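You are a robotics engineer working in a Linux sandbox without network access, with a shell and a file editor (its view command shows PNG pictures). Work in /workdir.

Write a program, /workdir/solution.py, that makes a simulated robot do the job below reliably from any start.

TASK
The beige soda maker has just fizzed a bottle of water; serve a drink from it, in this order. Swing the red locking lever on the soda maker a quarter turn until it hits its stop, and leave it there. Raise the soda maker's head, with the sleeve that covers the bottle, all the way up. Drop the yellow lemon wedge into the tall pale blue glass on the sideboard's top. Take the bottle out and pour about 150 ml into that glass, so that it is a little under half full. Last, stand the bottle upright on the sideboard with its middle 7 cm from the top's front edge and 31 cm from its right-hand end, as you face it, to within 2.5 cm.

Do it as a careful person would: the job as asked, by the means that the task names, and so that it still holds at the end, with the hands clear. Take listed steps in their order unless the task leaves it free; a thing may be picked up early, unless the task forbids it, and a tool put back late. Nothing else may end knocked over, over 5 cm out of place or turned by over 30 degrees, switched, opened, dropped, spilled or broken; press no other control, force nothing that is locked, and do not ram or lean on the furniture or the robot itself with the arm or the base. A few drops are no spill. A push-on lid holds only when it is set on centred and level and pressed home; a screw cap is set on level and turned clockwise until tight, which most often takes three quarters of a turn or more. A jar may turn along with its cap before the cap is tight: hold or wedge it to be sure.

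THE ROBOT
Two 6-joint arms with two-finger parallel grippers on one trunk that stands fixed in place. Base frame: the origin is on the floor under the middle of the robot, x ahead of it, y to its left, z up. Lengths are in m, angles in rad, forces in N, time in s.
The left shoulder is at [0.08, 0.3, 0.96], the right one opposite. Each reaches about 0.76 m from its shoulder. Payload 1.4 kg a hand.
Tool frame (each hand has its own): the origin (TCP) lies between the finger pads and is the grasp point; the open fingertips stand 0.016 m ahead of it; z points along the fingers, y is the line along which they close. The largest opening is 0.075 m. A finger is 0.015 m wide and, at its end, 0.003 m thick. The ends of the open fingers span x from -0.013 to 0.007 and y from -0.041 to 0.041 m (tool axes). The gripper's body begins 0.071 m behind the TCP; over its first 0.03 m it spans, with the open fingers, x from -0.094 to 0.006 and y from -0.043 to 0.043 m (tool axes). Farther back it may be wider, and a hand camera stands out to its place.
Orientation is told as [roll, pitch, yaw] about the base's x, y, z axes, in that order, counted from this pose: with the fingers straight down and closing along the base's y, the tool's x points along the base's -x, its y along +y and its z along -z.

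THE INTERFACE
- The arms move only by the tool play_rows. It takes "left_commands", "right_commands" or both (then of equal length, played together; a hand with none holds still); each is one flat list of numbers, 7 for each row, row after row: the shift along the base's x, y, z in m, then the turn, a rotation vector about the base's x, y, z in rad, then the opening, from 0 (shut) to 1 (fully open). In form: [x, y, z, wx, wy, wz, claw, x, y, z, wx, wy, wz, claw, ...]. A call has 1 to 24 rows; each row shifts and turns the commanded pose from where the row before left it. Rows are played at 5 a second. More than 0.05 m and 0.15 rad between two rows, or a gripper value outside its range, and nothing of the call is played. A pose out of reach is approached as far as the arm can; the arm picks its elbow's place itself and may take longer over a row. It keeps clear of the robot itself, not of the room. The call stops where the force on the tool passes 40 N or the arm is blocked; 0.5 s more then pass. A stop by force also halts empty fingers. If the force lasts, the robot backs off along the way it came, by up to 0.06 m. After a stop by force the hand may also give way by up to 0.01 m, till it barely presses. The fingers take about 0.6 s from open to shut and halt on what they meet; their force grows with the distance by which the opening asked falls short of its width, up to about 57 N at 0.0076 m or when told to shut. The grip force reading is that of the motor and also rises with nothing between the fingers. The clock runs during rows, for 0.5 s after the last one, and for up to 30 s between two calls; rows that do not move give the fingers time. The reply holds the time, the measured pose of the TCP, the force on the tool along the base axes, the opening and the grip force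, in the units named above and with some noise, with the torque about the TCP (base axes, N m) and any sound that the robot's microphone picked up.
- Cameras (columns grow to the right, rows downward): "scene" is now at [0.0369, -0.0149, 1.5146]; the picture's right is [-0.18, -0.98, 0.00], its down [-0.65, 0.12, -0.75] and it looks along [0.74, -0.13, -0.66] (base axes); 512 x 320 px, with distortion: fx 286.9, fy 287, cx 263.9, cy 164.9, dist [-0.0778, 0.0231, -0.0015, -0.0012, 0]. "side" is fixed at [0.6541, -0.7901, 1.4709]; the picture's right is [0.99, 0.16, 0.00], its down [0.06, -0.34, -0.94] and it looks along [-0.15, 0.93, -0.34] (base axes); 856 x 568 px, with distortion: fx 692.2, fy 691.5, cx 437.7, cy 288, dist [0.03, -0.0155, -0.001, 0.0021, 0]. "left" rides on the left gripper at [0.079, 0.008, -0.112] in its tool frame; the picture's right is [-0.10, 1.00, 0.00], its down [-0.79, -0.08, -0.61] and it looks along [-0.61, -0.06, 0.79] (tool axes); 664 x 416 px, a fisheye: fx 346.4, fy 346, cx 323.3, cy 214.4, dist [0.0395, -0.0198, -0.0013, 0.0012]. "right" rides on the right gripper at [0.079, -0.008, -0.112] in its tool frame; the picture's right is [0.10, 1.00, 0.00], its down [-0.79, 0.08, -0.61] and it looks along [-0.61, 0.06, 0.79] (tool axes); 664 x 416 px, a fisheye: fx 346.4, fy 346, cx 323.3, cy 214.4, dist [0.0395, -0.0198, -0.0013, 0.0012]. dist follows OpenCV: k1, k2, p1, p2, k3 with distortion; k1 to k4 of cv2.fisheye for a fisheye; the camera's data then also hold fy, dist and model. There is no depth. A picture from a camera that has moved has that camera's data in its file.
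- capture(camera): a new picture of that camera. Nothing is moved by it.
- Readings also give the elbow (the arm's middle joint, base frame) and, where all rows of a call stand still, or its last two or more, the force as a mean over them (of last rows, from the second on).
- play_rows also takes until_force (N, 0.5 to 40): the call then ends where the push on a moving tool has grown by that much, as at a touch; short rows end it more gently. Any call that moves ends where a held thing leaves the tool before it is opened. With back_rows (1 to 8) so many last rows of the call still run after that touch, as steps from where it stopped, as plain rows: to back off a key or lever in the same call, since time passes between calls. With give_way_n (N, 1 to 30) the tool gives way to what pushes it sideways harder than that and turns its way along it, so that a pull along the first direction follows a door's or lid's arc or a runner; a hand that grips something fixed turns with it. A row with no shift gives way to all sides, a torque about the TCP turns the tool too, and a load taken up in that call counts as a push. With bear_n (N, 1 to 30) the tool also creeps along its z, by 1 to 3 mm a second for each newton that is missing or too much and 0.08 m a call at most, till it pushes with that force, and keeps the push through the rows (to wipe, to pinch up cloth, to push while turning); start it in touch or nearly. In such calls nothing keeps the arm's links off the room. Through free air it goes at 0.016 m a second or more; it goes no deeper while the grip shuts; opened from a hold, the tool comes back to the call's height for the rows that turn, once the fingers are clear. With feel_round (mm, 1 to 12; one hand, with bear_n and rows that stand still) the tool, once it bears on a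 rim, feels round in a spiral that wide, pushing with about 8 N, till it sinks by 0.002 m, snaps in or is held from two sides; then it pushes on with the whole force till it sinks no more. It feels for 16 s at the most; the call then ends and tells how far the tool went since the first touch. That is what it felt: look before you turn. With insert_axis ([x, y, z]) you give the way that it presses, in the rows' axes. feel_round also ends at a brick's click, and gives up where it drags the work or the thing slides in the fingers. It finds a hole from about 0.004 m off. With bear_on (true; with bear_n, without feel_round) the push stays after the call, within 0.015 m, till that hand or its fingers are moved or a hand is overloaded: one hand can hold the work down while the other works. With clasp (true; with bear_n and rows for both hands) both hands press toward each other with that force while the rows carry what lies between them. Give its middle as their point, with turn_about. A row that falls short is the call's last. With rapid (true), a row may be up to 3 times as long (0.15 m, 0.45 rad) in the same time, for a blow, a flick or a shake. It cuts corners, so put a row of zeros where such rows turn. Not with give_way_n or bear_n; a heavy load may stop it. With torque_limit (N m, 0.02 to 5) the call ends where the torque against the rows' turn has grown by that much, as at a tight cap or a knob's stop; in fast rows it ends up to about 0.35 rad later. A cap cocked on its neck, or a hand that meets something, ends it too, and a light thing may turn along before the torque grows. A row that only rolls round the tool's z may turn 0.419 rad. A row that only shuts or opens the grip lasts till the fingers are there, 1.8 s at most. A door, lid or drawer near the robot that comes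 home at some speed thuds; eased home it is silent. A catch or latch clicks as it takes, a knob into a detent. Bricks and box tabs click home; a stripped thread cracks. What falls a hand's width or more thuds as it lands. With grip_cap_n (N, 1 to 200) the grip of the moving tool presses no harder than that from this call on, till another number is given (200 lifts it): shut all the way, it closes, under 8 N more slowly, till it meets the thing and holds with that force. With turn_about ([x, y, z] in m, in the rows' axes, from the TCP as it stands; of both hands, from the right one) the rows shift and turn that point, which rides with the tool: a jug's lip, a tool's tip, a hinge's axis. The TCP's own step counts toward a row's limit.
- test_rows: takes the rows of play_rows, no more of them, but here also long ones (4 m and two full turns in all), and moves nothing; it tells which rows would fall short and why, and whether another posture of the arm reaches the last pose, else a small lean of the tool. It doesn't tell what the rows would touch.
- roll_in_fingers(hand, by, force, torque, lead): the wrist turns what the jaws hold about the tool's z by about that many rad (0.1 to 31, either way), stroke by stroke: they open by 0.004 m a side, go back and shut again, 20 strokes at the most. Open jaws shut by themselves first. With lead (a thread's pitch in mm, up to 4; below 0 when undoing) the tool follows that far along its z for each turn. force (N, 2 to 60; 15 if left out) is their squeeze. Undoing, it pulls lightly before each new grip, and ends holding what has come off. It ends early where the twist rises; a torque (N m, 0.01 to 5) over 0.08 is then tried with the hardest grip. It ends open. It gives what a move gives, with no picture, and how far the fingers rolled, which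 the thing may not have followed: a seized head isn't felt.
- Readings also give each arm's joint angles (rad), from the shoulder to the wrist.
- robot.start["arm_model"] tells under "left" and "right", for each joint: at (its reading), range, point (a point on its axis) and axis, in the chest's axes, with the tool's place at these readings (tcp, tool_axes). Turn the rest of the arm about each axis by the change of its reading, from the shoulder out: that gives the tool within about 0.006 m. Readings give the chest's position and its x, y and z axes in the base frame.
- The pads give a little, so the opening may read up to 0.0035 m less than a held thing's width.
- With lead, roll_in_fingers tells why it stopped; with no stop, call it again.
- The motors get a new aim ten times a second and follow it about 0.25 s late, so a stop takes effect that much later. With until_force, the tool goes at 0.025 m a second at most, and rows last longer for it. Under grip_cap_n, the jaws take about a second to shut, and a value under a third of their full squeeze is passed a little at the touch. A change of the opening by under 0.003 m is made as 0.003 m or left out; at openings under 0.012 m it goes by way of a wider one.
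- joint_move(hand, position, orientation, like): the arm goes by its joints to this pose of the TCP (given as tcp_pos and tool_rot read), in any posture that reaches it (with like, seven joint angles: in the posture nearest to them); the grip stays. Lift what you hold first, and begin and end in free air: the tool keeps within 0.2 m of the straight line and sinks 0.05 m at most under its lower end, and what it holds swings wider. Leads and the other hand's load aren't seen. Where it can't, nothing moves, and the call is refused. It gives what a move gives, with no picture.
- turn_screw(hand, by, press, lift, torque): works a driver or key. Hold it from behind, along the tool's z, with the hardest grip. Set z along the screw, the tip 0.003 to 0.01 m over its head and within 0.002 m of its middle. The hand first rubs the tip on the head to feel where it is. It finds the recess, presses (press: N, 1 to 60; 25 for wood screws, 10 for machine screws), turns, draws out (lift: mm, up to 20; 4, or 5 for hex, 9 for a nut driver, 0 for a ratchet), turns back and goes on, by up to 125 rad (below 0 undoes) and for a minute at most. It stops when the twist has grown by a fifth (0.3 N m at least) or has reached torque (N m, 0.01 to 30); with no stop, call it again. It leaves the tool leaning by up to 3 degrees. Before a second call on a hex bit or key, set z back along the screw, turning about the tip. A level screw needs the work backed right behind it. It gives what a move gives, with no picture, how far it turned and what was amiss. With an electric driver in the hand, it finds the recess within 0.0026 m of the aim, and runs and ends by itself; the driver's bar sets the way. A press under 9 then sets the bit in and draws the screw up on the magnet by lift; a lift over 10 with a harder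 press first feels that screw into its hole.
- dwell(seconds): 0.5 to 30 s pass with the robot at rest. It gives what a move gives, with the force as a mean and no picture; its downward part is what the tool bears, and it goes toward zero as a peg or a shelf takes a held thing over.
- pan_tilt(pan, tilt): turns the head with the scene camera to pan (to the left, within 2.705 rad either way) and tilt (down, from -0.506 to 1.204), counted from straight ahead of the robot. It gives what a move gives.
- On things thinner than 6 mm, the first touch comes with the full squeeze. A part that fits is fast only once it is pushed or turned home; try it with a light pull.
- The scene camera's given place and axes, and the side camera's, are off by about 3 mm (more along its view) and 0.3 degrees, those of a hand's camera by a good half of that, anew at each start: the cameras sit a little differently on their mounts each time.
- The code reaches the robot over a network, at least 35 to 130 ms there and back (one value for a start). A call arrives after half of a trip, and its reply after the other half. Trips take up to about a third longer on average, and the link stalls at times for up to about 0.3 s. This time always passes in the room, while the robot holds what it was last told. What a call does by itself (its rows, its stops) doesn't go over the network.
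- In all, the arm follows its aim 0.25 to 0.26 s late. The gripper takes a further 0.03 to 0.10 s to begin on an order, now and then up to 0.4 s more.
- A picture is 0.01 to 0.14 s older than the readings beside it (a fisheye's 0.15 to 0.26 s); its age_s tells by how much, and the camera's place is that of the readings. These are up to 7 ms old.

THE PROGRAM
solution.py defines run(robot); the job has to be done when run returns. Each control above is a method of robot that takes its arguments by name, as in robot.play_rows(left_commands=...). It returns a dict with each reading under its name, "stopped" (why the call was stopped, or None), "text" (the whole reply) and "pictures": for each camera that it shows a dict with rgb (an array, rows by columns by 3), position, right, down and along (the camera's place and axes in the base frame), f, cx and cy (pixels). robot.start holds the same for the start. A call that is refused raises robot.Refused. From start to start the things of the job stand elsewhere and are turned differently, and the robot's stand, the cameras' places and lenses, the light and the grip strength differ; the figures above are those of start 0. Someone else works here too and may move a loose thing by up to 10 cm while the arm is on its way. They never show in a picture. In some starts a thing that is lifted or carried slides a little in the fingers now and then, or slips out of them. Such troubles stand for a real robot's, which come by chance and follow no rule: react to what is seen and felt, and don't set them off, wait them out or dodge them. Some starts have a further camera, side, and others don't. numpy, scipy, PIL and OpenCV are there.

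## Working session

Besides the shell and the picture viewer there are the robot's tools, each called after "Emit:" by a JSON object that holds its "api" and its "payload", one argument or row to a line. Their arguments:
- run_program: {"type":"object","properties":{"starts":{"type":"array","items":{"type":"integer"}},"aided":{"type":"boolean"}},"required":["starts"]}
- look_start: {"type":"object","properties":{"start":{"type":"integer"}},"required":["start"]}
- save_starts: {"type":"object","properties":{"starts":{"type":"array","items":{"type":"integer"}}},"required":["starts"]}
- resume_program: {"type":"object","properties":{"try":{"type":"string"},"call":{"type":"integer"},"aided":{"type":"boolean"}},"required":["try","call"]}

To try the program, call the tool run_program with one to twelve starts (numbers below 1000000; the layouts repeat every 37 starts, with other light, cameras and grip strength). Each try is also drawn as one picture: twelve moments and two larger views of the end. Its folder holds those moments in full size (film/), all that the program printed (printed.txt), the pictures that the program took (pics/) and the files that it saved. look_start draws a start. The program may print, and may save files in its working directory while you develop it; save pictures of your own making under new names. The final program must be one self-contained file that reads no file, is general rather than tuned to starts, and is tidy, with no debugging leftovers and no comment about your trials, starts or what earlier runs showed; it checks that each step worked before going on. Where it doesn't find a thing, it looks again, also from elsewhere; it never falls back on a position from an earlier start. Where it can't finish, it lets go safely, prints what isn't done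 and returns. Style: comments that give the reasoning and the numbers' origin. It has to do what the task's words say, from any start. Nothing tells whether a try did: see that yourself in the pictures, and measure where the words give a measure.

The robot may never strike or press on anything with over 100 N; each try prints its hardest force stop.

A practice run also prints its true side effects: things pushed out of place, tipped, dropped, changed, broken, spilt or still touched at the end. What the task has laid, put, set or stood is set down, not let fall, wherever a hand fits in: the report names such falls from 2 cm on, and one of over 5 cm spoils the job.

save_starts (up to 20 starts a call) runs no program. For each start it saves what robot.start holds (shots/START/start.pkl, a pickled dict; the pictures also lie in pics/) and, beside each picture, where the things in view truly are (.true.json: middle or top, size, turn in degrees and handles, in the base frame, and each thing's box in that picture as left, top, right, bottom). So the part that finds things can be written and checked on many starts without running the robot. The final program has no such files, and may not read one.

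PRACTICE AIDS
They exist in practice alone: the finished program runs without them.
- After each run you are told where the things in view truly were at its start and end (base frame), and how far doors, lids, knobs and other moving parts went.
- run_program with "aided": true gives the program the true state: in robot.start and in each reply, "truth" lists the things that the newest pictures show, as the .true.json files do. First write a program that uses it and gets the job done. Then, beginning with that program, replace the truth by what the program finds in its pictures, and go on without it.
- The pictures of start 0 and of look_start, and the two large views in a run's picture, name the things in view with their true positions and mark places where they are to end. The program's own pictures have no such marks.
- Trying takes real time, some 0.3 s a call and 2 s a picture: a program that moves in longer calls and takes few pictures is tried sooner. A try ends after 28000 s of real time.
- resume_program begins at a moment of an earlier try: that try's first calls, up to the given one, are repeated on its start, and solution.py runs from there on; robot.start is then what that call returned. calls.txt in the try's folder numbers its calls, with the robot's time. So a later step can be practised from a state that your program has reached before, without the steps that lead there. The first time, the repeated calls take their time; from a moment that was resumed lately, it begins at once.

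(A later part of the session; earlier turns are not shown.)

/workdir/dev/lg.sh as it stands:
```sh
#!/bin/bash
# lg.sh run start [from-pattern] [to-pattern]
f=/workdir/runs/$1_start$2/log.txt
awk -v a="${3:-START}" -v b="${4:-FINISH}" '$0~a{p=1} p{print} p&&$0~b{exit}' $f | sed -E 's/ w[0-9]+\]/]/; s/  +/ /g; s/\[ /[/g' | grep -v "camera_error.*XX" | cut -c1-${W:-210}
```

Emit:
{"api": "run_program", "payload": {
  "starts": [13,14,3,7,26,33,20,10],
  "aided": true
}}

```text
start 13: the program ran to its end; ended at 78 s after 48 calls; force stops 0; side effects: none; picture: runs/042_start13/film.png
truly, at the start (base frame, m): soda maker catch middle [0.756, 0.116, 1.176], turned to 0.0 degrees (shut 0.0, open 90.0); soda maker head middle [0.707, 0.169, 1.132], slid to 0.135 (shut 0.0, open 0.138); lemon wedge middle [0.532, 0.344, 0.867], turned -108.0 degrees; tall glass middle [0.536, -0.038, 0.925], turned -7.0 degrees; soda bottle middle [0.706, 0.169, 0.989], turned 180.0 degrees; sideboard top [0.561, 0.76, 0.86], turned -180.0 degrees; filter spigot middle [0.694, 0.429, 1.044], turned to 0.0 degrees (shut 0.0, open 60.0); linen cupboard drawer middle [0.674, 0.1, 0.733], slid to 0.0 (shut 0.0, open 0.304); fizz button middle [0.711, 0.169, 1.159], slid to -0.0 (shut 0.0, open 0.003); dispenser knob middle [0.656, 0.62, 1.026], turned to 0.0 degrees (shut 0.0, open 360.0); water filter middle [0.784, 0.429, 0.99], turned -90.0 degrees
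truly, at the end (base frame, m): soda maker catch middle [0.755, 0.111, 1.176], turned to 55.1 degrees (shut 0.0, open 90.0); soda maker head middle [0.708, 0.165, 1.132], slid to 0.135 (shut 0.0, open 0.138); lemon wedge middle [0.532, 0.344, 0.867], turned -108.0 degrees; tall glass middle [0.536, -0.038, 0.925], turned -7.0 degrees; soda bottle middle [0.707, 0.165, 0.989], turned -179.0 degrees; sideboard top [0.561, 0.76, 0.86], turned -180.0 degrees; dispenser knob middle [0.656, 0.62, 1.026], turned to 0.0 degrees (shut 0.0, open 360.0); ice button middle [0.552, 0.91, 0.96], slid to -0.0 (shut 0.0, open 0.003)
truly, parts that move: soda maker catch turns from 0 (shut) to 90 (open) degrees: 0 at the start, 0 to 71.1 on the way, 55.1 at the end; soda maker head slides from 0 (shut) to 138 (open) mm: 135 at the start, 135 to 135 on the way, 135 at the end; filter spigot turns from 0 (shut) to 60 (open) degrees: 0 at the start, 0 to 0 on the way, 0 at the end; linen cupboard drawer slides from 0 (shut) to 304 (open) mm: 0 at the start, 0 to 0 on the way, 0 at the end; fizz button slides from 0 (shut) to 3 (open) mm: -0 at the start, -0 to -0 on the way, -0 at the end; dispenser knob turns from 0 (shut) to 360 (open) degrees: 0 at the start, 0 to 0 on the way, 0 at the end; ice button slides from 0 (shut) to 3 (open) mm: -0 at the start, -0 to -0 on the way, -0 at the end
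Given up, because no hand gets at the lever.
Not done: swing the lever to its stop.
Not done: loosen the maker's head.
Not done: raise the maker's head.
Not done: leave the lever at its stop.
Not done: drop the lemon wedge into the glass.
Not done: pour the drink.
Not done: stand the bottle in its place.
swing_lever!(the left arm is shorter than it reads) swing39<71> swing_lever!(the lever didn't go far enough) swing_lever!(no hand gets at the lever) swing_lever!(no hand gets at the lever) swing_lever!(no hand gets at the lever) swing_lever!(no hand gets at the lever) swing_lever!(no hand gets at the lever) w254

start 14: the program ran to its end; ended at 164 s after 139 calls; force stops 0; side effects: none; picture: runs/042_start14/film.png
truly, at the start (base frame, m): soda maker catch middle [0.756, -0.118, 1.176], turned to 0.0 degrees (shut 0.0, open 90.0); soda maker head middle [0.707, -0.065, 1.132], slid to 0.135 (shut 0.0, open 0.138); lemon wedge middle [0.577, -0.02, 0.867], turned 3.0 degrees; tall glass middle [0.669, -0.195, 0.925], turned -34.0 degrees; soda bottle middle [0.706, -0.065, 0.989], turned 180.0 degrees; sideboard top [0.561, 0.71, 0.86], turned -180.0 degrees; filter spigot middle [0.694, 0.195, 1.044], turned to 0.0 degrees (shut 0.0, open 60.0); linen cupboard drawer middle [0.674, 0.05, 0.733], slid to 0.0 (shut 0.0, open 0.304); dispenser knob middle [0.656, 0.57, 1.026], turned to 0.0 degrees (shut 0.0, open 360.0); water filter middle [0.784, 0.195, 0.99], turned -90.0 degrees; cereal dispenser middle [0.726, 0.57, 1.035], turned -90.0 degrees
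truly, at the end (base frame, m): soda maker catch middle [0.751, -0.125, 1.176], turned to 90.0 degrees (shut 0.0, open 90.0); soda maker head middle [0.705, -0.068, 1.267], slid to 0.0001 (shut 0.0, open 0.138); lemon wedge middle [0.674, -0.195, 0.876], turned 2.0 degrees; tall glass middle [0.669, -0.195, 0.925], turned -34.0 degrees; soda bottle middle [0.575, 0.024, 0.975], turned -163.0 degrees; sideboard top [0.561, 0.71, 0.86], turned -180.0 degrees; dispenser knob middle [0.656, 0.57, 1.026], turned to 0.0 degrees (shut 0.0, open 360.0); ice button middle [0.552, 0.86, 0.96], slid to -0.0 (shut 0.0, open 0.003); cereal dispenser middle [0.726, 0.57, 1.035], turned -90.0 degrees
truly, parts that move: soda maker catch turns from 0 (shut) to 90 (open) degrees: 0 at the start, 0 to 90 on the way, 90 at the end; soda maker head slides from 0 (shut) to 138 (open) mm: 135 at the start, 0 to 135 on the way, 0.1 at the end; filter spigot turns from 0 (shut) to 60 (open) degrees: 0 at the start, 0 to 0 on the way, 0 at the end; linen cupboard drawer slides from 0 (shut) to 304 (open) mm: 0 at the start, 0 to 0 on the way, 0 at the end; dispenser knob turns from 0 (shut) to 360 (open) degrees: 0 at the start, 0 to 0 on the way, 0 at the end; ice button slides from 0 (shut) to 3 (open) mm: -0 at the start, -0 to -0 on the way, -0 at the end; fizz button slides from 0 (shut) to 3 (open) mm: -0 at the start, -0 to -0 on the way, -0 at the end
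swing22<90> squee44<90> lift_72 serve104 pour_drink!(the right hand was stopped: stopped in row 13 (right hand): the arm was blocked; the commanded pose is now the measured one) pour_147 put_b164 | seen 138 ml, bottle 392 -> 248 w956

start 3: the program ran to its end; ended at 277 s after 222 calls; force stops 0; side effects: soda bottle tipped; spilled 258 ml or g; soda bottle was dropped, not set down; something was spilt; picture: runs/042_start3/film.png
truly, at the start (base frame, m): soda maker catch middle [0.706, 0.083, 1.176], turned to 0.0 degrees (shut 0.0, open 90.0); soda maker head middle [0.657, 0.136, 1.132], slid to 0.135 (shut 0.0, open 0.138); lemon wedge middle [0.507, 0.403, 0.867], turned 25.0 degrees; tall glass middle [0.531, -0.095, 0.925], turned -147.0 degrees; soda bottle middle [0.656, 0.136, 0.989], turned 180.0 degrees; filter spigot middle [0.644, 0.396, 1.044], turned to 0.0 degrees (shut 0.0, open 60.0); linen cupboard drawer middle [0.624, 0.1, 0.733], slid to 0.0 (shut 0.0, open 0.304); water filter middle [0.734, 0.396, 0.99], turned -90.0 degrees; dispenser knob middle [0.606, 0.62, 1.026], turned to 0.0 degrees (shut 0.0, open 360.0); fizz button middle [0.661, 0.136, 1.159], slid to -0.0 (shut 0.0, open 0.003); soda maker middle [0.701, 0.136, 1.08], turned -90.0 degrees; cereal dispenser middle [0.676, 0.62, 1.035], turned -90.0 degrees; filter reservoir middle [0.756, 0.396, 1.145], turned -90.0 degrees
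truly, at the end (base frame, m): soda maker catch middle [0.697, 0.079, 1.176], turned to 89.9 degrees (shut 0.0, open 90.0); soda maker head middle [0.653, 0.138, 1.267], slid to 0.0001 (shut 0.0, open 0.138); lemon wedge middle [0.548, -0.09, 0.876], turned 114.0 degrees; tall glass middle [0.531, -0.095, 0.925], turned -147.0 degrees; soda bottle middle [0.4, 1.144, 0.04], turned 76.0 degrees; sideboard top [0.511, 0.76, 0.86], turned -180.0 degrees; dispenser knob middle [0.606, 0.62, 1.026], turned to 0.0 degrees (shut 0.0, open 360.0); filter spigot middle [0.644, 0.396, 1.044], turned to 0.0 degrees (shut 0.0, open 60.0)
truly, parts that move: soda maker catch turns from 0 (shut) to 90 (open) degrees: 0 at the start, 0 to 90 on the way, 89.9 at the end; soda maker head slides from 0 (shut) to 138 (open) mm: 135 at the start, 0 to 135 on the way, 0.1 at the end; filter spigot turns from 0 (shut) to 60 (open) degrees: 0 at the start, 0 to 0 on the way, 0 at the end; linen cupboard drawer slides from 0 (shut) to 304 (open) mm: 0 at the start, 0 to 0 on the way, 0 at the end; dispenser knob turns from 0 (shut) to 360 (open) degrees: 0 at the start, 0 to 0 on the way, 0 at the end; fizz button slides from 0 (shut) to 3 (open) mm: -0 at the start, -0 to -0 on the way, -0 at the end; ice button slides from 0 (shut) to 3 (open) mm: -0 at the start, -0 to -0 on the way, -0 at the end; china cupboard drawer slides from 0 (shut) to 304 (open) mm: 0 at the start, 0 to 0 on the way, 0 at the end
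Given up, because no hand gets at the bottle.
Not done: pour the drink.
Not done: stand the bottle in its place.
swing28<64> swing49<90> squee70<90> lift_100 serve137 pour_drink!(the left hand was stopped: stopped in row 13 (left hand): the held thing left the tool; the commanded pose is now the measured one) pour_drink!(the fingers missed the bottle's neck) pour_drink!(no hand gets at the bottle) pour_drink!(no hand gets at the bottle) pour_drink!(no hand gets at the bottle) pour_drink!(no hand gets at the bottle) pour_drink!(no hand gets at the bottle) pour_drink!(no hand gets at the bottle) w3038

start 7: the program ran to its end; ended at 190 s after 152 calls; force stops 0; side effects: none; picture: runs/042_start7/film.png
truly, at the start (base frame, m): soda maker catch middle [0.637, -0.079, 1.176], turned to 0.0 degrees (shut 0.0, open 90.0); soda maker head middle [0.64, -0.006, 1.132], slid to 0.135 (shut 0.0, open 0.138); lemon wedge middle [0.611, 0.171, 0.867], turned -180.0 degrees; tall glass middle [0.51, -0.185, 0.925], turned 40.0 degrees; soda bottle middle [0.639, -0.006, 0.989], turned 135.0 degrees; sideboard top [0.969, 0.53, 0.86], turned 135.0 degrees; lid middle [0.566, -0.354, 0.868], turned 135.0 degrees; linen cupboard drawer middle [0.583, -0.017, 0.733], slid to 0.0 (shut 0.0, open 0.304); soda maker middle [0.671, -0.038, 1.08], turned -135.0 degrees
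truly, at the end (base frame, m): soda maker catch middle [0.628, -0.078, 1.176], turned to 90.0 degrees (shut 0.0, open 90.0); soda maker head middle [0.636, -0.005, 1.267], slid to 0.0001 (shut 0.0, open 0.138); lemon wedge middle [0.506, -0.194, 0.876], turned 155.0 degrees; tall glass middle [0.51, -0.185, 0.925], turned 40.0 degrees; soda bottle middle [0.483, 0.036, 0.975], turned 134.0 degrees; sideboard top [0.969, 0.53, 0.86], turned 135.0 degrees; lid middle [0.566, -0.354, 0.868], turned 135.0 degrees
truly, parts that move: soda maker catch turns from 0 (shut) to 90 (open) degrees: 0 at the start, 0 to 90 on the way, 90 at the end; soda maker head slides from 0 (shut) to 138 (open) mm: 135 at the start, 0 to 135 on the way, 0.1 at the end; linen cupboard drawer slides from 0 (shut) to 304 (open) mm: 0 at the start, 0 to 0 on the way, 0 at the end; filter spigot turns from 0 (shut) to 60 (open) degrees: 0 at the start, 0 to 0 on the way, 0 at the end; fizz button slides from 0 (shut) to 3 (open) mm: -0 at the start, -0 to -0 on the way, -0 at the end; dispenser knob turns from 0 (shut) to 360 (open) degrees: 0 at the start, 0 to 0 on the way, 0 at the end
swing24<90> squee45<90> lift_76 serve_lemon!(the lemon wedge isn't where it was seen) serve124 pour_169 put_b190 | seen 151 ml, bottle 397 -> 246 w1054

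start 26: the program ran to its end; ended at 556 s after 347 calls; force stops 0; side effects: none; picture: runs/042_start26/film.png
truly, at the start (base frame, m): soda maker catch middle [0.706, 0.094, 1.176], turned to 0.0 degrees (shut 0.0, open 90.0); soda maker head middle [0.657, 0.147, 1.132], slid to 0.135 (shut 0.0, open 0.138); lemon wedge middle [0.539, 0.343, 0.867], turned -99.0 degrees; tall glass middle [0.723, -0.079, 0.925], turned -112.0 degrees; soda bottle middle [0.656, 0.147, 0.989], turned 180.0 degrees; filter spigot middle [0.644, 0.407, 1.044], turned to 0.0 degrees (shut 0.0, open 60.0); linen cupboard drawer middle [0.624, 0.1, 0.733], slid to 0.0 (shut 0.0, open 0.304); water filter middle [0.734, 0.407, 0.99], turned -90.0 degrees; dispenser knob middle [0.606, 0.62, 1.026], turned to 0.0 degrees (shut 0.0, open 360.0); fizz button middle [0.661, 0.147, 1.159], slid to -0.0 (shut 0.0, open 0.003); soda maker middle [0.701, 0.147, 1.08], turned -90.0 degrees; cereal dispenser middle [0.676, 0.62, 1.035], turned -90.0 degrees; filter reservoir middle [0.756, 0.407, 1.145], turned -90.0 degrees
truly, at the end (base frame, m): soda maker catch middle [0.732, 0.074, 1.176], turned to 90.0 degrees (shut 0.0, open 90.0); soda maker head middle [0.678, 0.123, 1.267], slid to 0.0001 (shut 0.0, open 0.138); lemon wedge middle [0.724, -0.071, 0.876], turned -13.0 degrees; tall glass middle [0.723, -0.079, 0.925], turned -112.0 degrees; soda bottle middle [0.513, 0.068, 0.975], turned -157.0 degrees; sideboard top [0.511, 0.76, 0.86], turned -180.0 degrees; dispenser knob middle [0.606, 0.62, 1.026], turned to 0.0 degrees (shut 0.0, open 360.0); filter spigot middle [0.644, 0.407, 1.044], turned to 0.0 degrees (shut 0.0, open 60.0); ice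 button middle [0.502, 0.91, 0.96], slid to -0.0 (shut 0.0, open 0.003)
truly, parts that move: soda maker catch turns from 0 (shut) to 90 (open) degrees: 0 at the start, 0 to 90 on the way, 90 at the end; soda maker head slides from 0 (shut) to 138 (open) mm: 135 at the start, 0 to 135 on the way, 0.1 at the end; filter spigot turns from 0 (shut) to 60 (open) degrees: 0 at the start, 0 to 0 on the way, 0 at the end; linen cupboard drawer slides from 0 (shut) to 304 (open) mm: 0 at the start, 0 to 0 on the way, 0 at the end; dispenser knob turns from 0 (shut) to 360 (open) degrees: 0 at the start, 0 to 0 on the way, 0 at the end; fizz button slides from 0 (shut) to 3 (open) mm: -0 at the start, -0 to -0 on the way, -0 at the end; ice button slides from 0 (shut) to 3 (open) mm: -0 at the start, -0 to -0 on the way, -0 at the end; china cupboard drawer slides from 0 (shut) to 304 (open) mm: 0 at the start, 0 to 0 on the way, 0 at the end
swing_lever!(the left arm is shorter than it reads) swing42<65> swing_lever!(the maker's lever can't be made out) swing_lever!(the lever didn't go far enough) swing125<49> swing_lever!(the maker's lever can't be made out) swing_lever!(the maker's lever can't be made out) swing222<90> squee250<90> lift_head!(the maker's head didn't go all the way up) lift_320 serve_lemon!(the fingers missed the lemon wedge) serve_lemon!(the fingers missed the lemon wedge) serve_lemon!(the fingers missed the lemon wedge) serve441 serve_lemon!(the lemon wedge isn't where it was seen) serve490 pour_537 put_b555 | seen 151 ml, bottle 399 -> 246 w3641

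start 33: the program ran to its end; ended at 186 s after 146 calls; force stops 0; side effects: none; picture: runs/042_start33/film.png
truly, at the start (base frame, m): soda maker catch middle [0.671, -0.082, 1.176], turned to 0.0 degrees (shut 0.0, open 90.0); soda maker head middle [0.674, -0.009, 1.132], slid to 0.135 (shut 0.0, open 0.138); lemon wedge middle [0.706, 0.146, 0.867], turned 135.0 degrees; tall glass middle [0.463, -0.097, 0.925], turned 92.0 degrees; soda bottle middle [0.673, -0.008, 0.989], turned 135.0 degrees; sideboard top [0.969, 0.671, 0.86], turned 135.0 degrees; lid middle [0.566, -0.212, 0.868], turned 135.0 degrees; linen cupboard drawer middle [0.583, 0.124, 0.733], slid to 0.0 (shut 0.0, open 0.304)
truly, at the end (base frame, m): soda maker catch middle [0.662, -0.081, 1.176], turned to 90.0 degrees (shut 0.0, open 90.0); soda maker head middle [0.67, -0.008, 1.267], slid to 0.0001 (shut 0.0, open 0.138); lemon wedge middle [0.46, -0.099, 0.876], turned -57.0 degrees; tall glass middle [0.463, -0.097, 0.925], turned 91.0 degrees; soda bottle middle [0.479, 0.169, 0.975], turned 149.0 degrees; sideboard top [0.969, 0.671, 0.86], turned 135.0 degrees
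truly, parts that move: soda maker catch turns from 0 (shut) to 90 (open) degrees: 0 at the start, 0 to 90 on the way, 90 at the end; soda maker head slides from 0 (shut) to 138 (open) mm: 135 at the start, 0 to 135 on the way, 0.1 at the end; linen cupboard drawer slides from 0 (shut) to 304 (open) mm: 0 at the start, 0 to 0 on the way, 0 at the end; fizz button slides from 0 (shut) to 3 (open) mm: -0 at the start, -0 to -0 on the way, -0 at the end; filter spigot turns from 0 (shut) to 60 (open) degrees: 0 at the start, 0 to 0 on the way, 0 at the end; dispenser knob turns from 0 (shut) to 360 (open) degrees: 0 at the start, 0 to 0 on the way, 0 at the end
swing27<90> squee50<90> lift_82 serve120 pour_168 put_b186 | seen 151 ml, bottle 389 -> 248 w1041

start 20: the program ran to its end; ended at 213 s after 170 calls; force stops 0; side effects: none; picture: runs/042_start20/film.png
truly, at the start (base frame, m): soda maker catch middle [0.588, -0.565, 1.176], turned to 0.0 degrees (shut 0.0, open 90.0); soda maker head middle [0.591, -0.492, 1.132], slid to 0.135 (shut 0.0, open 0.138); lemon wedge middle [0.624, -0.337, 0.867], turned 135.0 degrees; tall glass middle [0.463, -0.578, 0.925], turned -26.0 degrees; soda bottle middle [0.59, -0.491, 0.989], turned 135.0 degrees; sideboard top [0.899, 0.176, 0.86], turned 135.0 degrees; linen cupboard drawer middle [0.512, -0.371, 0.733], slid to 0.0 (shut 0.0, open 0.304); fizz button middle [0.594, -0.495, 1.159], slid to -0.0 (shut 0.0, open 0.003); filter spigot middle [0.766, -0.299, 1.044], turned to 0.0 degrees (shut 0.0, open 60.0); soda maker middle [0.622, -0.524, 1.08], turned -135.0 degrees; lid middle [0.495, -0.707, 0.868], turned 135.0 degrees
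truly, at the end (base frame, m): soda maker catch middle [0.579, -0.565, 1.176], turned to 90.0 degrees (shut 0.0, open 90.0); soda maker head middle [0.587, -0.492, 1.267], slid to 0.0001 (shut 0.0, open 0.138); lemon wedge middle [0.459, -0.572, 0.876], turned -133.0 degrees; tall glass middle [0.463, -0.575, 0.925], turned -32.0 degrees; soda bottle middle [0.409, -0.32, 0.975], turned 162.0 degrees; sideboard top [0.899, 0.176, 0.86], turned 135.0 degrees
truly, parts that move: soda maker catch turns from 0 (shut) to 90 (open) degrees: 0 at the start, 0 to 90 on the way, 90 at the end; soda maker head slides from 0 (shut) to 138 (open) mm: 135 at the start, 0 to 135 on the way, 0.1 at the end; linen cupboard drawer slides from 0 (shut) to 304 (open) mm: 0 at the start, 0 to 0 on the way, 0 at the end; fizz button slides from 0 (shut) to 3 (open) mm: -0 at the start, -0 to -0 on the way, -0 at the end; filter spigot turns from 0 (shut) to 60 (open) degrees: 0 at the start, 0 to 0 on the way, 0 at the end; dispenser knob turns from 0 (shut) to 360 (open) degrees: 0 at the start, 0 to 0 on the way, 0 at the end
swing31<87> squee51<90> lift_75 serve110 pour_162 put_b183 put_b213 | seen 147 ml, bottle 404 -> 256 w1184

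start 10: the program ran to its end; ended at 187 s after 154 calls; force stops 0; side effects: none; picture: runs/042_start10/film.png
truly, at the start (base frame, m): soda maker catch middle [0.72, -0.273, 1.176], turned to 0.0 degrees (shut 0.0, open 90.0); soda maker head middle [0.723, -0.2, 1.132], slid to 0.135 (shut 0.0, open 0.138); lemon wedge middle [0.718, 0.074, 0.867], turned 126.0 degrees; tall glass middle [0.411, -0.268, 0.925], turned 126.0 degrees; soda bottle middle [0.723, -0.199, 0.989], turned 135.0 degrees; sideboard top [1.04, 0.459, 0.86], turned 135.0 degrees; lid middle [0.636, -0.424, 0.868], turned 135.0 degrees
truly, at the end (base frame, m): soda maker catch middle [0.712, -0.278, 1.176], turned to 90.0 degrees (shut 0.0, open 90.0); soda maker head middle [0.716, -0.205, 1.267], slid to 0.0001 (shut 0.0, open 0.138); lemon wedge middle [0.417, -0.262, 0.876], turned -47.0 degrees; tall glass middle [0.411, -0.268, 0.925], turned 126.0 degrees; soda bottle middle [0.556, -0.03, 0.975], turned 163.0 degrees; sideboard top [1.04, 0.459, 0.86], turned 135.0 degrees
truly, parts that move: soda maker catch turns from 0 (shut) to 90 (open) degrees: 0 at the start, 0 to 90 on the way, 90 at the end; soda maker head slides from 0 (shut) to 138 (open) mm: 135 at the start, 0 to 135 on the way, 0.1 at the end; fizz button slides from 0 (shut) to 3 (open) mm: -0 at the start, -0 to -0 on the way, -0 at the end; filter spigot turns from 0 (shut) to 60 (open) degrees: 0 at the start, 0 to 0 on the way, 0 at the end; linen cupboard drawer slides from 0 (shut) to 304 (open) mm: 0 at the start, 0 to 0 on the way, 0 at the end; dispenser knob turns from 0 (shut) to 360 (open) degrees: 0 at the start, 0 to 0 on the way, 0 at the end
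swing24<90> squee44<90> lift_75 serve111 pour_162 put_b187 | seen 147 ml, bottle 394 -> 234 w1089
```

```bash
cd /workdir; dev/lg.sh 042 3 "BEGIN pour_drink" "no hand gets" | grep -v camera_error | cut -c1-200; grep -n -B1 -A2 "left the tool" runs/042_start3/raw.txt | cut -c1-700; echo; dev/lg.sh 042 14 "BEGIN pour_drink" "tilt_to 79" | grep -v camera_error | cut -c1-200;  grep -n -B1 "blocked" runs/042_start14/raw.txt | cut -c1-700
```

```text
[78 137s] BEGIN pour_drink
[78 137s] plan_take l c0.23 room 15 spare 63 p [651 140 1094] az -15 pitch 8 wyaw 0 roll 0 gap 0.075 
[80 141s] learn l cap 27 moved [-4 0 1] total [-1 1 4] [-0.3 0.2 0.3] at [572 160 1084]
[81 143s] trim miss [0 1 1] [-0.1 0.3 0.2] lead [1 -1 2]
[82 143s] learn l cap 28 moved [1 1 -2] total [0 1 2] [-0.4 -0.1 0.2] at [623 147 1087]
[86 148s] trim miss [2 0 -2] [0.2 0.6 0.3] lead [-1 1 1]
[87 150s] set_gap 0.000 -> 0.0346 F 60.1 miss [2 0 -2]
[88 153s] !! ['heard: thud', 'stopped in row 13 (left hand): the held thing left the tool; the commanded pose is now the measured one']
[88 153s] TROUBLE pour_drink the left hand was stopped: stopped in row 13 (left hand): the held thing left the tool; the commanded pose is now the measured one | lever 90 pivot [702 79] lift 135 wedge
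[89 155s] !! ['heard: thud']
[89 155s] set_gap 0.040 -> 0.0400 F 0.1 miss [0 0 0]
[92 159s] locate_maker [707 79 1185] -1.0 | lever 90 pivot [702 79] lift 135 wedge [548 -90 876] glass [531 -95 925] bottle [400 1144 40]
[93 159s] find_glass [537 -98 0] true [531 -95 925]
[93 159s] locate_glass floor change 0.02
[94 159s] find_again None | lever 90 pivot [702 79] lift 135 wedge [548 -90 876] glass [531 -95 925] bottle [400 1144 40]
[94 159s] find_again None | lever 90 pivot [702 79] lift 135 wedge [548 -90 876] glass [531 -95 925] bottle [400 1144 40]
[95 159s] find_again None | lever 90 pivot [702 79] lift 135 wedge [548 -90 876] glass [531 -95 925] bottle [400 1144 40]
[95 159s] find_again None | lever 90 pivot [702 79] lift 135 wedge [548 -90 876] glass [531 -95 925] bottle [400 1144 40]
[97 162s] find_again None | lever 90 pivot [702 79] lift 135 wedge [548 -90 876] glass [531 -95 925] bottle [400 1144 40]
[97 162s] find_again [716 399 860] | lever 90 pivot [702 79] lift 135 wedge [548 -90 876] glass [531 -95 925] bottle [400 1144 40]
[99 164s] find_again None | lever 90 pivot [702 79] lift 135 wedge [548 -90 876] glass [531 -95 925] bottle [400 1144 40]
[99 164s] find_again None | lever 90 pivot [702 79] lift 135 wedge [548 -90 876] glass [531 -95 925] bottle [400 1144 40]
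[101 165s] find_again None | lever 90 pivot [702 79] lift 135 wedge [548 -90 876] glass [531 -95 925] bottle [400 1144 40]
[101 165s] find_again None | lever 90 pivot [702 79] lift 135 wedge [548 -90 876] glass [531 -95 925] bottle [400 1144 40]
[103 167s] find_again None | lever 90 pivot [702 79] lift 135 wedge [548 -90 876] glass [531 -95 925] bottle [400 1144 40]
[103 167s] find_again None | lever 90 pivot [702 79] lift 135 wedge [548 -90 876] glass [531 -95 925] bottle [400 1144 40]
[105 170s] find_again None | lever 90 pivot [702 79] lift 135 wedge [548 -90 876] glass [531 -95 925] bottle [400 1144 40]
[105 170s] find_again None | lever 90 pivot [702 79] lift 135 wedge [548 -90 876] glass [531 -95 925] bottle [400 1144 40]
[107 172s] find_again None | lever 90 pivot [702 79] lift 135 wedge [548 -90 876] glass [531 -95 925] bottle [400 1144 40]
[107 172s] find_again [677 240 860] | lever 90 pivot [702 79] lift 135 wedge [548 -90 876] glass [531 -95 925] bottle [400 1144 40]
[107 172s] BEGIN pour_drink
[107 172s] plan_take l c0.31 room 20 spare 73 p [669 238 1080] az 14 pitch 8 wyaw 27 roll 4 gap 0.075 
[109 177s] learn l cap 39 moved [-7 2 4] total [-8 4 6] [0.5 1.5 -0. ] at [587 219 1069]
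[110 179s] trim miss [1 -1 2] [-0. -0.3 -0. ] lead [0 0 0]
[111 179s] learn l cap 40 moved [8 1 0] total [1 4 6] [-0.1 0.1 -0.8] at [648 232 1074]
[112 181s] trim miss [-1 -1 0] [-0. 0.2 0.1] lead [0 0 0]
[113 183s] set_gap 0.000 -> 0.0000 F 40.6 miss [-2 -1 0]
[113 183s] TROUBLE pour_drink the fingers missed the bottle's neck | lever 90 pivot [702 79] lift 135 wedge [548 -90 876] glass [531 -95 925] bottle [400 1144 40]
[116 189s] locate_maker [706 79 1185] -1.0 | lever 90 pivot [702 79] lift 135 wedge [548 -90 876] glass [531 -95 925] bottle [400 1144 40]
[117 189s] find_glass [537 -97 0] true [531 -95 925]
[117 189s] locate_glass floor change 0.02
[118 189s] find_again None | lever 90 pivot [702 79] lift 135 wedge [548 -90 876] glass [531 -95 925] bottle [400 1144 40]
[118 189s] find_again None | lever 90 pivot [702 79] lift 135 wedge [548 -90 876] glass [531 -95 925] bottle [400 1144 40]
[119 189s] find_again None | lever 90 pivot [702 79] lift 135 wedge [548 -90 876] glass [531 -95 925] bottle [400 1144 40]
[119 189s] find_again None | lever 90 pivot [702 79] lift 135 wedge [548 -90 876] glass [531 -95 925] bottle [400 1144 40]
[121 191s] find_again None | lever 90 pivot [702 79] lift 135 wedge [548 -90 876] glass [531 -95 925] bottle [400 1144 40]
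[121 191s] find_again [719 400 860] | lever 90 pivot [702 79] lift 135 wedge [548 -90 876] glass [531 -95 925] bottle [400 1144 40]
[123 193s] find_again None | lever 90 pivot [702 79] lift 135 wedge [548 -90 876] glass [531 -95 925] bottle [400 1144 40]
[123 193s] find_again None | lever 90 pivot [702 79] lift 135 wedge [548 -90 876] glass [531 -95 925] bottle [400 1144 40]
[125 195s] find_again None | lever 90 pivot [702 79] lift 135 wedge [548 -90 876] glass [531 -95 925] bottle [400 1144 40]
[125 195s] find_again [717 382 860] | lever 90 pivot [702 79] lift 135 wedge [548 -90 876] glass [531 -95 925] bottle [400 1144 40]
[127 197s] find_again None | lever 90 pivot [702 79] lift 135 wedge [548 -90 876] glass [531 -95 925] bottle [400 1144 40]
[127 197s] find_again [714 397 860] | lever 90 pivot [702 79] lift 135 wedge [548 -90 876] glass [531 -95 925] bottle [400 1144 40]
[129 199s] find_again None | lever 90 pivot [702 79] lift 135 wedge [548 -90 876] glass [531 -95 925] bottle [400 1144 40]
[129 199s] find_again None | lever 90 pivot [702 79] lift 135 wedge [548 -90 876] glass [531 -95 925] bottle [400 1144 40]
[131 201s] find_again [682 282 860] | lever 90 pivot [702 79] lift 135 wedge [548 -90 876] glass [531 -95 925] bottle [400 1144 40]
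[131 201s] BEGIN pour_drink
[131 201s] plan_take NONE
[131 201s] TROUBLE pour_drink no hand gets at the bottle | lever 90 pivot [702 79] lift 135 wedge [548 -90 876] glass [531 -95 925] bottle [400 1144 40]
87-87 play_rows {'left_commands': 3, 'grip_cap_n': 200} time_s: 149.5 | left_tcp_pos: [0.6505, 0.1405, 1.0932] | left_tool_rot: [3.112, -1.422, 2.901] | left_force: [-1.6, -0.4, 1.7] | left_mean force: [-1.2, -0.29, 1.13] | left_ft_torque: [0.03, 0.07, 0.01] | left_finger_gap: 0.0346 | left_grasp_force: 60.1 | left_joint angles: [0.262, 0.449, 0.0, 1.756, -0.78, 1.564, -0.003] | left_elbow: [0.19, 0.2649, 1.198] | right_tcp_pos: [0.3563, -0.5012, 1.1205] | right_tool_rot: [-0.005, -1.274, -0.597] | right_force: [0.3, -1.0, 0.8] | right_mean force: [0.54, -0.37, 0.59] | right_ft_torque: [-0.01, 0.05, -0.03] | right_finger_gap: 0.075 | right_grasp_force: 0.2 | right_joint angles: [-0.592, -0.5
88:88 play_rows {'left_commands': 13} time_s: 153.2 | left_tcp_pos: [0.5321, 0.1746, 1.1636] | left_tool_rot: [3.12, -1.29, 2.897] | left_force: [-0.3, 0.3, 0.4] | left_ft_torque: [0.01, 0.02, 0.0] | left_finger_gap: 0.0 | left_grasp_force: 40.6 | left_joint angles: [0.257, -0.045, 0.0, 2.199, -0.864, 1.562, -0.003] | left_elbow: [0.0681, 0.2981, 1.224] | right_tcp_pos: [0.3564, -0.5011, 1.1204] | right_tool_rot: [-0.005, -1.274, -0.597] | right_force: [0.3, -0.6, 0.3] | right_ft_torque: [-0.02, -0.01, -0.01] | right_finger_gap: 0.075 | right_grasp_force: 0.2 | right_joint angles: [-0.592, -0.504, 0.0, 2.149, 0.223, 1.58, 0.002] | right_elbow: [-0.0291, -0.24, 1.191] | left joints allow a tu
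89-89 play_rows {'left_commands': 3, 'grip_cap_n': 200} time_s: 154.6 | left_tcp_pos: [0.532, 0.1743, 1.1637] | left_tool_rot: [3.119, -1.29, 2.897] | left_force: [0.0, -0.6, -1.0] | left_mean force: [-0.28, 0.09, -0.84] | left_ft_torque: [0.02, -0.02, 0.01] | left_finger_gap: 0.04 | left_grasp_force: 0.1 | left_joint angles: [0.257, -0.045, 0.0, 2.199, -0.862, 1.562, -0.003] | left_elbow: [0.0681, 0.2981, 1.224] | right_tcp_pos: [0.3564, -0.5011, 1.1204] | right_tool_rot: [-0.005, -1.274, -0.597] | right_force: [-0.2, -0.7, 0.3] | right_mean force: [0.03, 0.01, 0.06] | right_ft_torque: [0.01, -0.01, 0.01] | right_finger_gap: 0.075 | right_grasp_force: 0.1 | right_joint angles: [-0.592, -0.5
90-90 play_rows {'left_commands': 2} time_s: 155.6 | left_tcp_pos: [0.531, 0.1745, 1.1681] | left_tool_rot: [3.116, -1.279, 2.9] | left_force: [2.8, -1.3, 1.8] | left_ft_torque: [-0.02, 0.04, 0.03] | left_finger_gap: 0.04 | left_grasp_force: 0.0 | left_joint angles: [0.257, -0.052, 0.0, 2.196, -0.864, 1.56, -0.005] | left_elbow: [0.0662, 0.298, 1.224] | right_tcp_pos: [0.3564, -0.5011, 1.1204] | right_tool_rot: [-0.005, -1.274, -0.597] | right_force: [0.0, -0.2, -0.3] | right_ft_torque: [0.04, 0.03, -0.01] | right_finger_gap: 0.075 | right_grasp_force: 0.0 | right_joint angles: [-0.592, -0.504, 0.0, 2.149, 0.223, 1.58, 0.002] | right_elbow: [-0.0291, -0.24, 1.191] | left joints allow a turn 

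[69 104s] BEGIN pour_drink
[69 104s] plan_take r c0.22 room 15 spare 70 p [708 -74 1094] az 19 pitch 8 wyaw -0 roll -0 gap 0.075 
[71 108s] learn r cap 24 moved [1 1 0] total [27 -4 -20] [-1.5 4.2 -2.2] at [632 -97 1083]
[72 110s] trim miss [0 -1 -2] [-0.2 0.1 -0.1] lead [1 1 2]
[73 110s] learn r cap 25 moved [1 0 0] total [28 -5 -20] [-1.4 4.2 -2.4] at [680 -83 1091]
[75 113s] trim miss [0 0 0] [-0.1 0.1 0.2] lead [2 0 0]
[76 115s] set_gap 0.000 -> 0.0358 F 52.4 miss [-1 1 -1]
[77 118s] !! ['stopped in row 13 (right hand): the arm was blocked; the commanded pose is now the measured one']
[77 118s] TROUBLE pour_drink the right hand was stopped: stopped in row 13 (right hand): the arm was blocked; the commanded pose is now the measured one | lever 90 pivot [756 -124] lift 135 wedge [674
[78 118s] locate_maker [766 -128 1185] 1.5 | lever 90 pivot [756 -124] lift 135 wedge [674 -195 876] glass [669 -195 925] bottle [581 -107 977]
[79 118s] find_glass None true [669 -195 925]
[79 118s] BEGIN pour_drink
[79 118s] plan_pour r c0.15 room 42 spare 52 p [669 -320 1110] az -1 pitch 8 wyaw 1 roll 0 gap 0.035 hand=1
[85 124s] sight_grip mouth [-2 2 0] swivel 6.2 gap 0.0347 tilt 4
[87 126s] tilt_to 30.0 miss [1 0 4] [0.4 -1.5 -0.2] bottle 30
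[88 127s] tilt_to 55.0 miss [1 -1 6] [0.5 -1.4 -0.1] bottle 55
[89 128s] tilt_to 71.6 miss [2 1 6] [0.5 -1.3 -0.1] bottle 71
[90 128s] learn r cap 29 moved [-1 4 -2] total [18 -6 -20] [-1.3 4.9 -1.8] at [667 -229 1054]
[91 128s] sight_grip mouth [-3 3 0] swivel 6.8 gap 0.0347 tilt 71
[92 129s] tilt_to 78.6 miss [1 -1 3] [0.4 -1.5 -0.7] bottle 78
[92 129s] trim miss [1 -1 3] [0.4 -1.5 -0.7] lead [0 0 0]
[93 130s] tilt_to 83.6 miss [1 -1 4] [0.6 -1.3 -0.6] bottle 84
[94 130s] learn r cap 31 moved [-1 1 0] total [18 -4 -20] [-1.9 5. -1.7] at [669 -223 1034]
[94 130s] watch_glass None cap 31
[95 131s] tilt_to 85.1 miss [1 -2 5] [0.9 -1.5 -0.7] bottle 85
[96 131s] learn r cap 32 moved [0 0 0] total [18 -4 -20] [-2.1 4.9 -1.6] at [669 -223 1034]
[96 131s] watch_glass None cap 32
[97 132s] tilt_to 86.6 miss [1 -2 5] [0.9 -1.5 -1. ] bottle 86
[98 132s] learn r cap 33 moved [0 0 1] total [18 -4 -19] [-2. 4.7 -1.6] at [669 -223 1035]
[98 132s] watch_glass None cap 33
[99 133s] tilt_to 87.3 miss [1 -2 4] [1. -1.5 -0.9] bottle 87
[100 133s] learn r cap 34 moved [-1 0 0] total [18 -4 -19] [-2.1 4.8 -1.5] at [668 -224 1034]
[100 133s] watch_glass None cap 34
[101 134s] tilt_to 88.0 miss [1 -1 3] [1.2 -1.2 -0.7] bottle 88
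[102 134s] learn r cap 35 moved [0 0 -1] total [18 -4 -20] [-2. 5. -1.6] at [670 -224 1036]
[102 134s] watch_glass None cap 35
[103 135s] tilt_to 88.7 miss [1 -1 2] [1.2 -1.4 -0.8] bottle 87
[104 135s] learn r cap 36 moved [-1 0 1] total [18 -4 -19] [-1.9 4.7 -1.5] at [669 -225 1038]
[104 135s] watch_glass None cap 36
[105 136s] tilt_to 89.4 miss [2 0 3] [1.2 -1.3 -0.4] bottle 88
[106 136s] learn r cap 37 moved [0 0 1] total [17 -4 -18] [-2.1 4.5 -1.5] at [668 -226 1038]
[106 136s] watch_glass None cap 37
[107 137s] tilt_to 90.1 miss [1 0 3] [1.6 -1.1 -0.4] bottle 89
[108 137s] learn r cap 38 moved [0 0 0] total [17 -4 -18] [-2.1 4.5 -1.5] at [669 -225 1037]
[108 137s] watch_glass None cap 38
[109 138s] tilt_to 90.8 miss [1 0 2] [1.4 -1.1 -0.4] bottle 89
[110 138s] learn r cap 39 moved [0 0 0] total [18 -4 -18] [-2.1 4.5 -1.5] at [670 -225 1038]
[110 138s] watch_glass 93 cap 39
[111 139s] tilt_to 91.4 miss [1 0 1] [1.9 -1. -0.5] bottle 90
[112 139s] learn r cap 40 moved [0 0 0] total [18 -3 -19] [-2.1 4.7 -1.5] at [670 -225 1038]
[112 139s] watch_glass 103 cap 40
[113 140s] tilt_to 92.0 miss [0 0 -3] [1.9 -0.1 -0.5] bottle 91
[114 140s] learn r cap 41 moved [0 0 -1] total [18 -3 -20] [-2.1 4.8 -1.5] at [671 -225 1042]
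[114 140s] watch_glass 131 cap 41
[115 141s] tilt_to 84.0 miss [-1 -2 -2] [2.1 -0.2 -0.8] bottle 83
[117 142s] learn r cap 42 moved [1 0 0] total [19 -4 -20] [-2.2 4.9 -1.5] at [672 -223 1040]
[117 142s] watch_glass 138 cap 42
[119 144s] tilt_to 55.0 miss [-1 -1 8] [0.3 -1.8 -0.6] bottle 53
[120 145s] tilt_to 30.0 miss [-1 -1 11] [-0.3 -2.2 -0.3] bottle 28
[122 147s] tilt_to 0.0 miss [0 0 13] [0. -2.3 -0. ] bottle 4
[122 147s] END pour_drink | lever 90 pivot [756 -124] lift 135 wedge [674 -195 876] glass [669 -195 925] bottle [672 -311 984]
[122 147s] BEGIN put_bottle_in_place
[122 147s] plan_stand r c0.02 room 43 spare 80 p [572 9 1078] az 31 pitch 1 wyaw 0 roll 0 gap 0.075 
[130 153s] learn r cap 43 moved [2 -7 0] total [25 -4 -23] [-2.9 4.3 -2.1] at [571 1 1109]
[131 153s] sight_grip mouth [12 2 0] swivel 6.0 gap 0.0344 tilt 1
[132 155s] trim miss [0 0 5] [0.9 -1.7 -0.2] lead [0 0 0]
[133 155s] learn r cap 45 moved [0 0 1] total [25 -3 -21] [-2.9 4.4 -2. ] at [570 9 1107]
[135 158s] set_gap 0.075 -> 0.0745 F 0.0 miss [0 0 1]
[138 164s] find_again [585 21 860] | lever 90 pivot [756 -124] lift 135 wedge [674 -195 876] glass [669 -195 925] bottle [575 24 975]
[138 164s] END put_bottle_in_place | lever 90 pivot [756 -124] lift 135 wedge [674 -195 876] glass [669 -195 925] bottle [575 24 975]
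[139 164s] bottle_holds 248.4748461577236
[139 164s] FINISH lever 90 pivot [756 -124] lift 135 wedge [674 -195 876] glass [669 -195 925] bottle [575 24 975]
76-76 play_rows {'right_commands': 3, 'grip_cap_n': 200} time_s: 114.8 | left_tcp_pos: [0.3284, 0.5365, 1.1206] | left_tool_rot: [0.009, -1.277, 0.71] | left_force: [1.0, 0.7, 0.8] | left_mean force: [0.48, 0.24, 0.4] | left_ft_torque: [-0.02, 0.07, 0.0] | left_finger_gap: 0.075 | left_grasp_force: 0.0 | left_joint angles: [-0.724, -0.508, 0.0, 2.152, 0.22, 1.567, -0.003] | left_elbow: [-0.021, 0.2279, 1.1909] | right_tcp_pos: [0.6826, -0.072, 1.1149] | right_tool_rot: [-3.133, -1.349, -2.786] | right_force: [-3.9, -1.6, -0.2] | right_mean force: [-4.69, -1.48, 0.32] | right_ft_torque: [0.03, 0.07, 0.01] | right_finger_gap: 0.0358 | right_grasp_force: 52.4 | right_joint angles: [0.346, 0.634
77:77 play_rows {'right_commands': 13} time_s: 118.4 | left_tcp_pos: [0.3284, 0.5366, 1.1205] | left_tool_rot: [0.01, -1.276, 0.71] | left_force: [-0.7, 0.0, 0.8] | left_ft_torque: [0.03, 0.0, 0.0] | left_finger_gap: 0.075 | left_grasp_force: 0.1 | left_joint angles: [-0.724, -0.508, 0.0, 2.152, 0.22, 1.567, -0.003] | left_elbow: [-0.021, 0.2279, 1.1909] | right_tcp_pos: [0.5676, -0.1063, 1.1038] | right_tool_rot: [-3.133, -1.468, -2.773] | right_force: [-0.9, -0.4, -1.9] | right_ft_torque: [0.02, 0.02, -0.05] | right_finger_gap: 0.0356 | right_grasp_force: 51.0 | right_joint angles: [0.358, 0.18, 0.0, 2.026, -0.74, 1.552, 0.002] | right_elbow: [0.1231, -0.2758, 1.2199] | right joints allow 
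```

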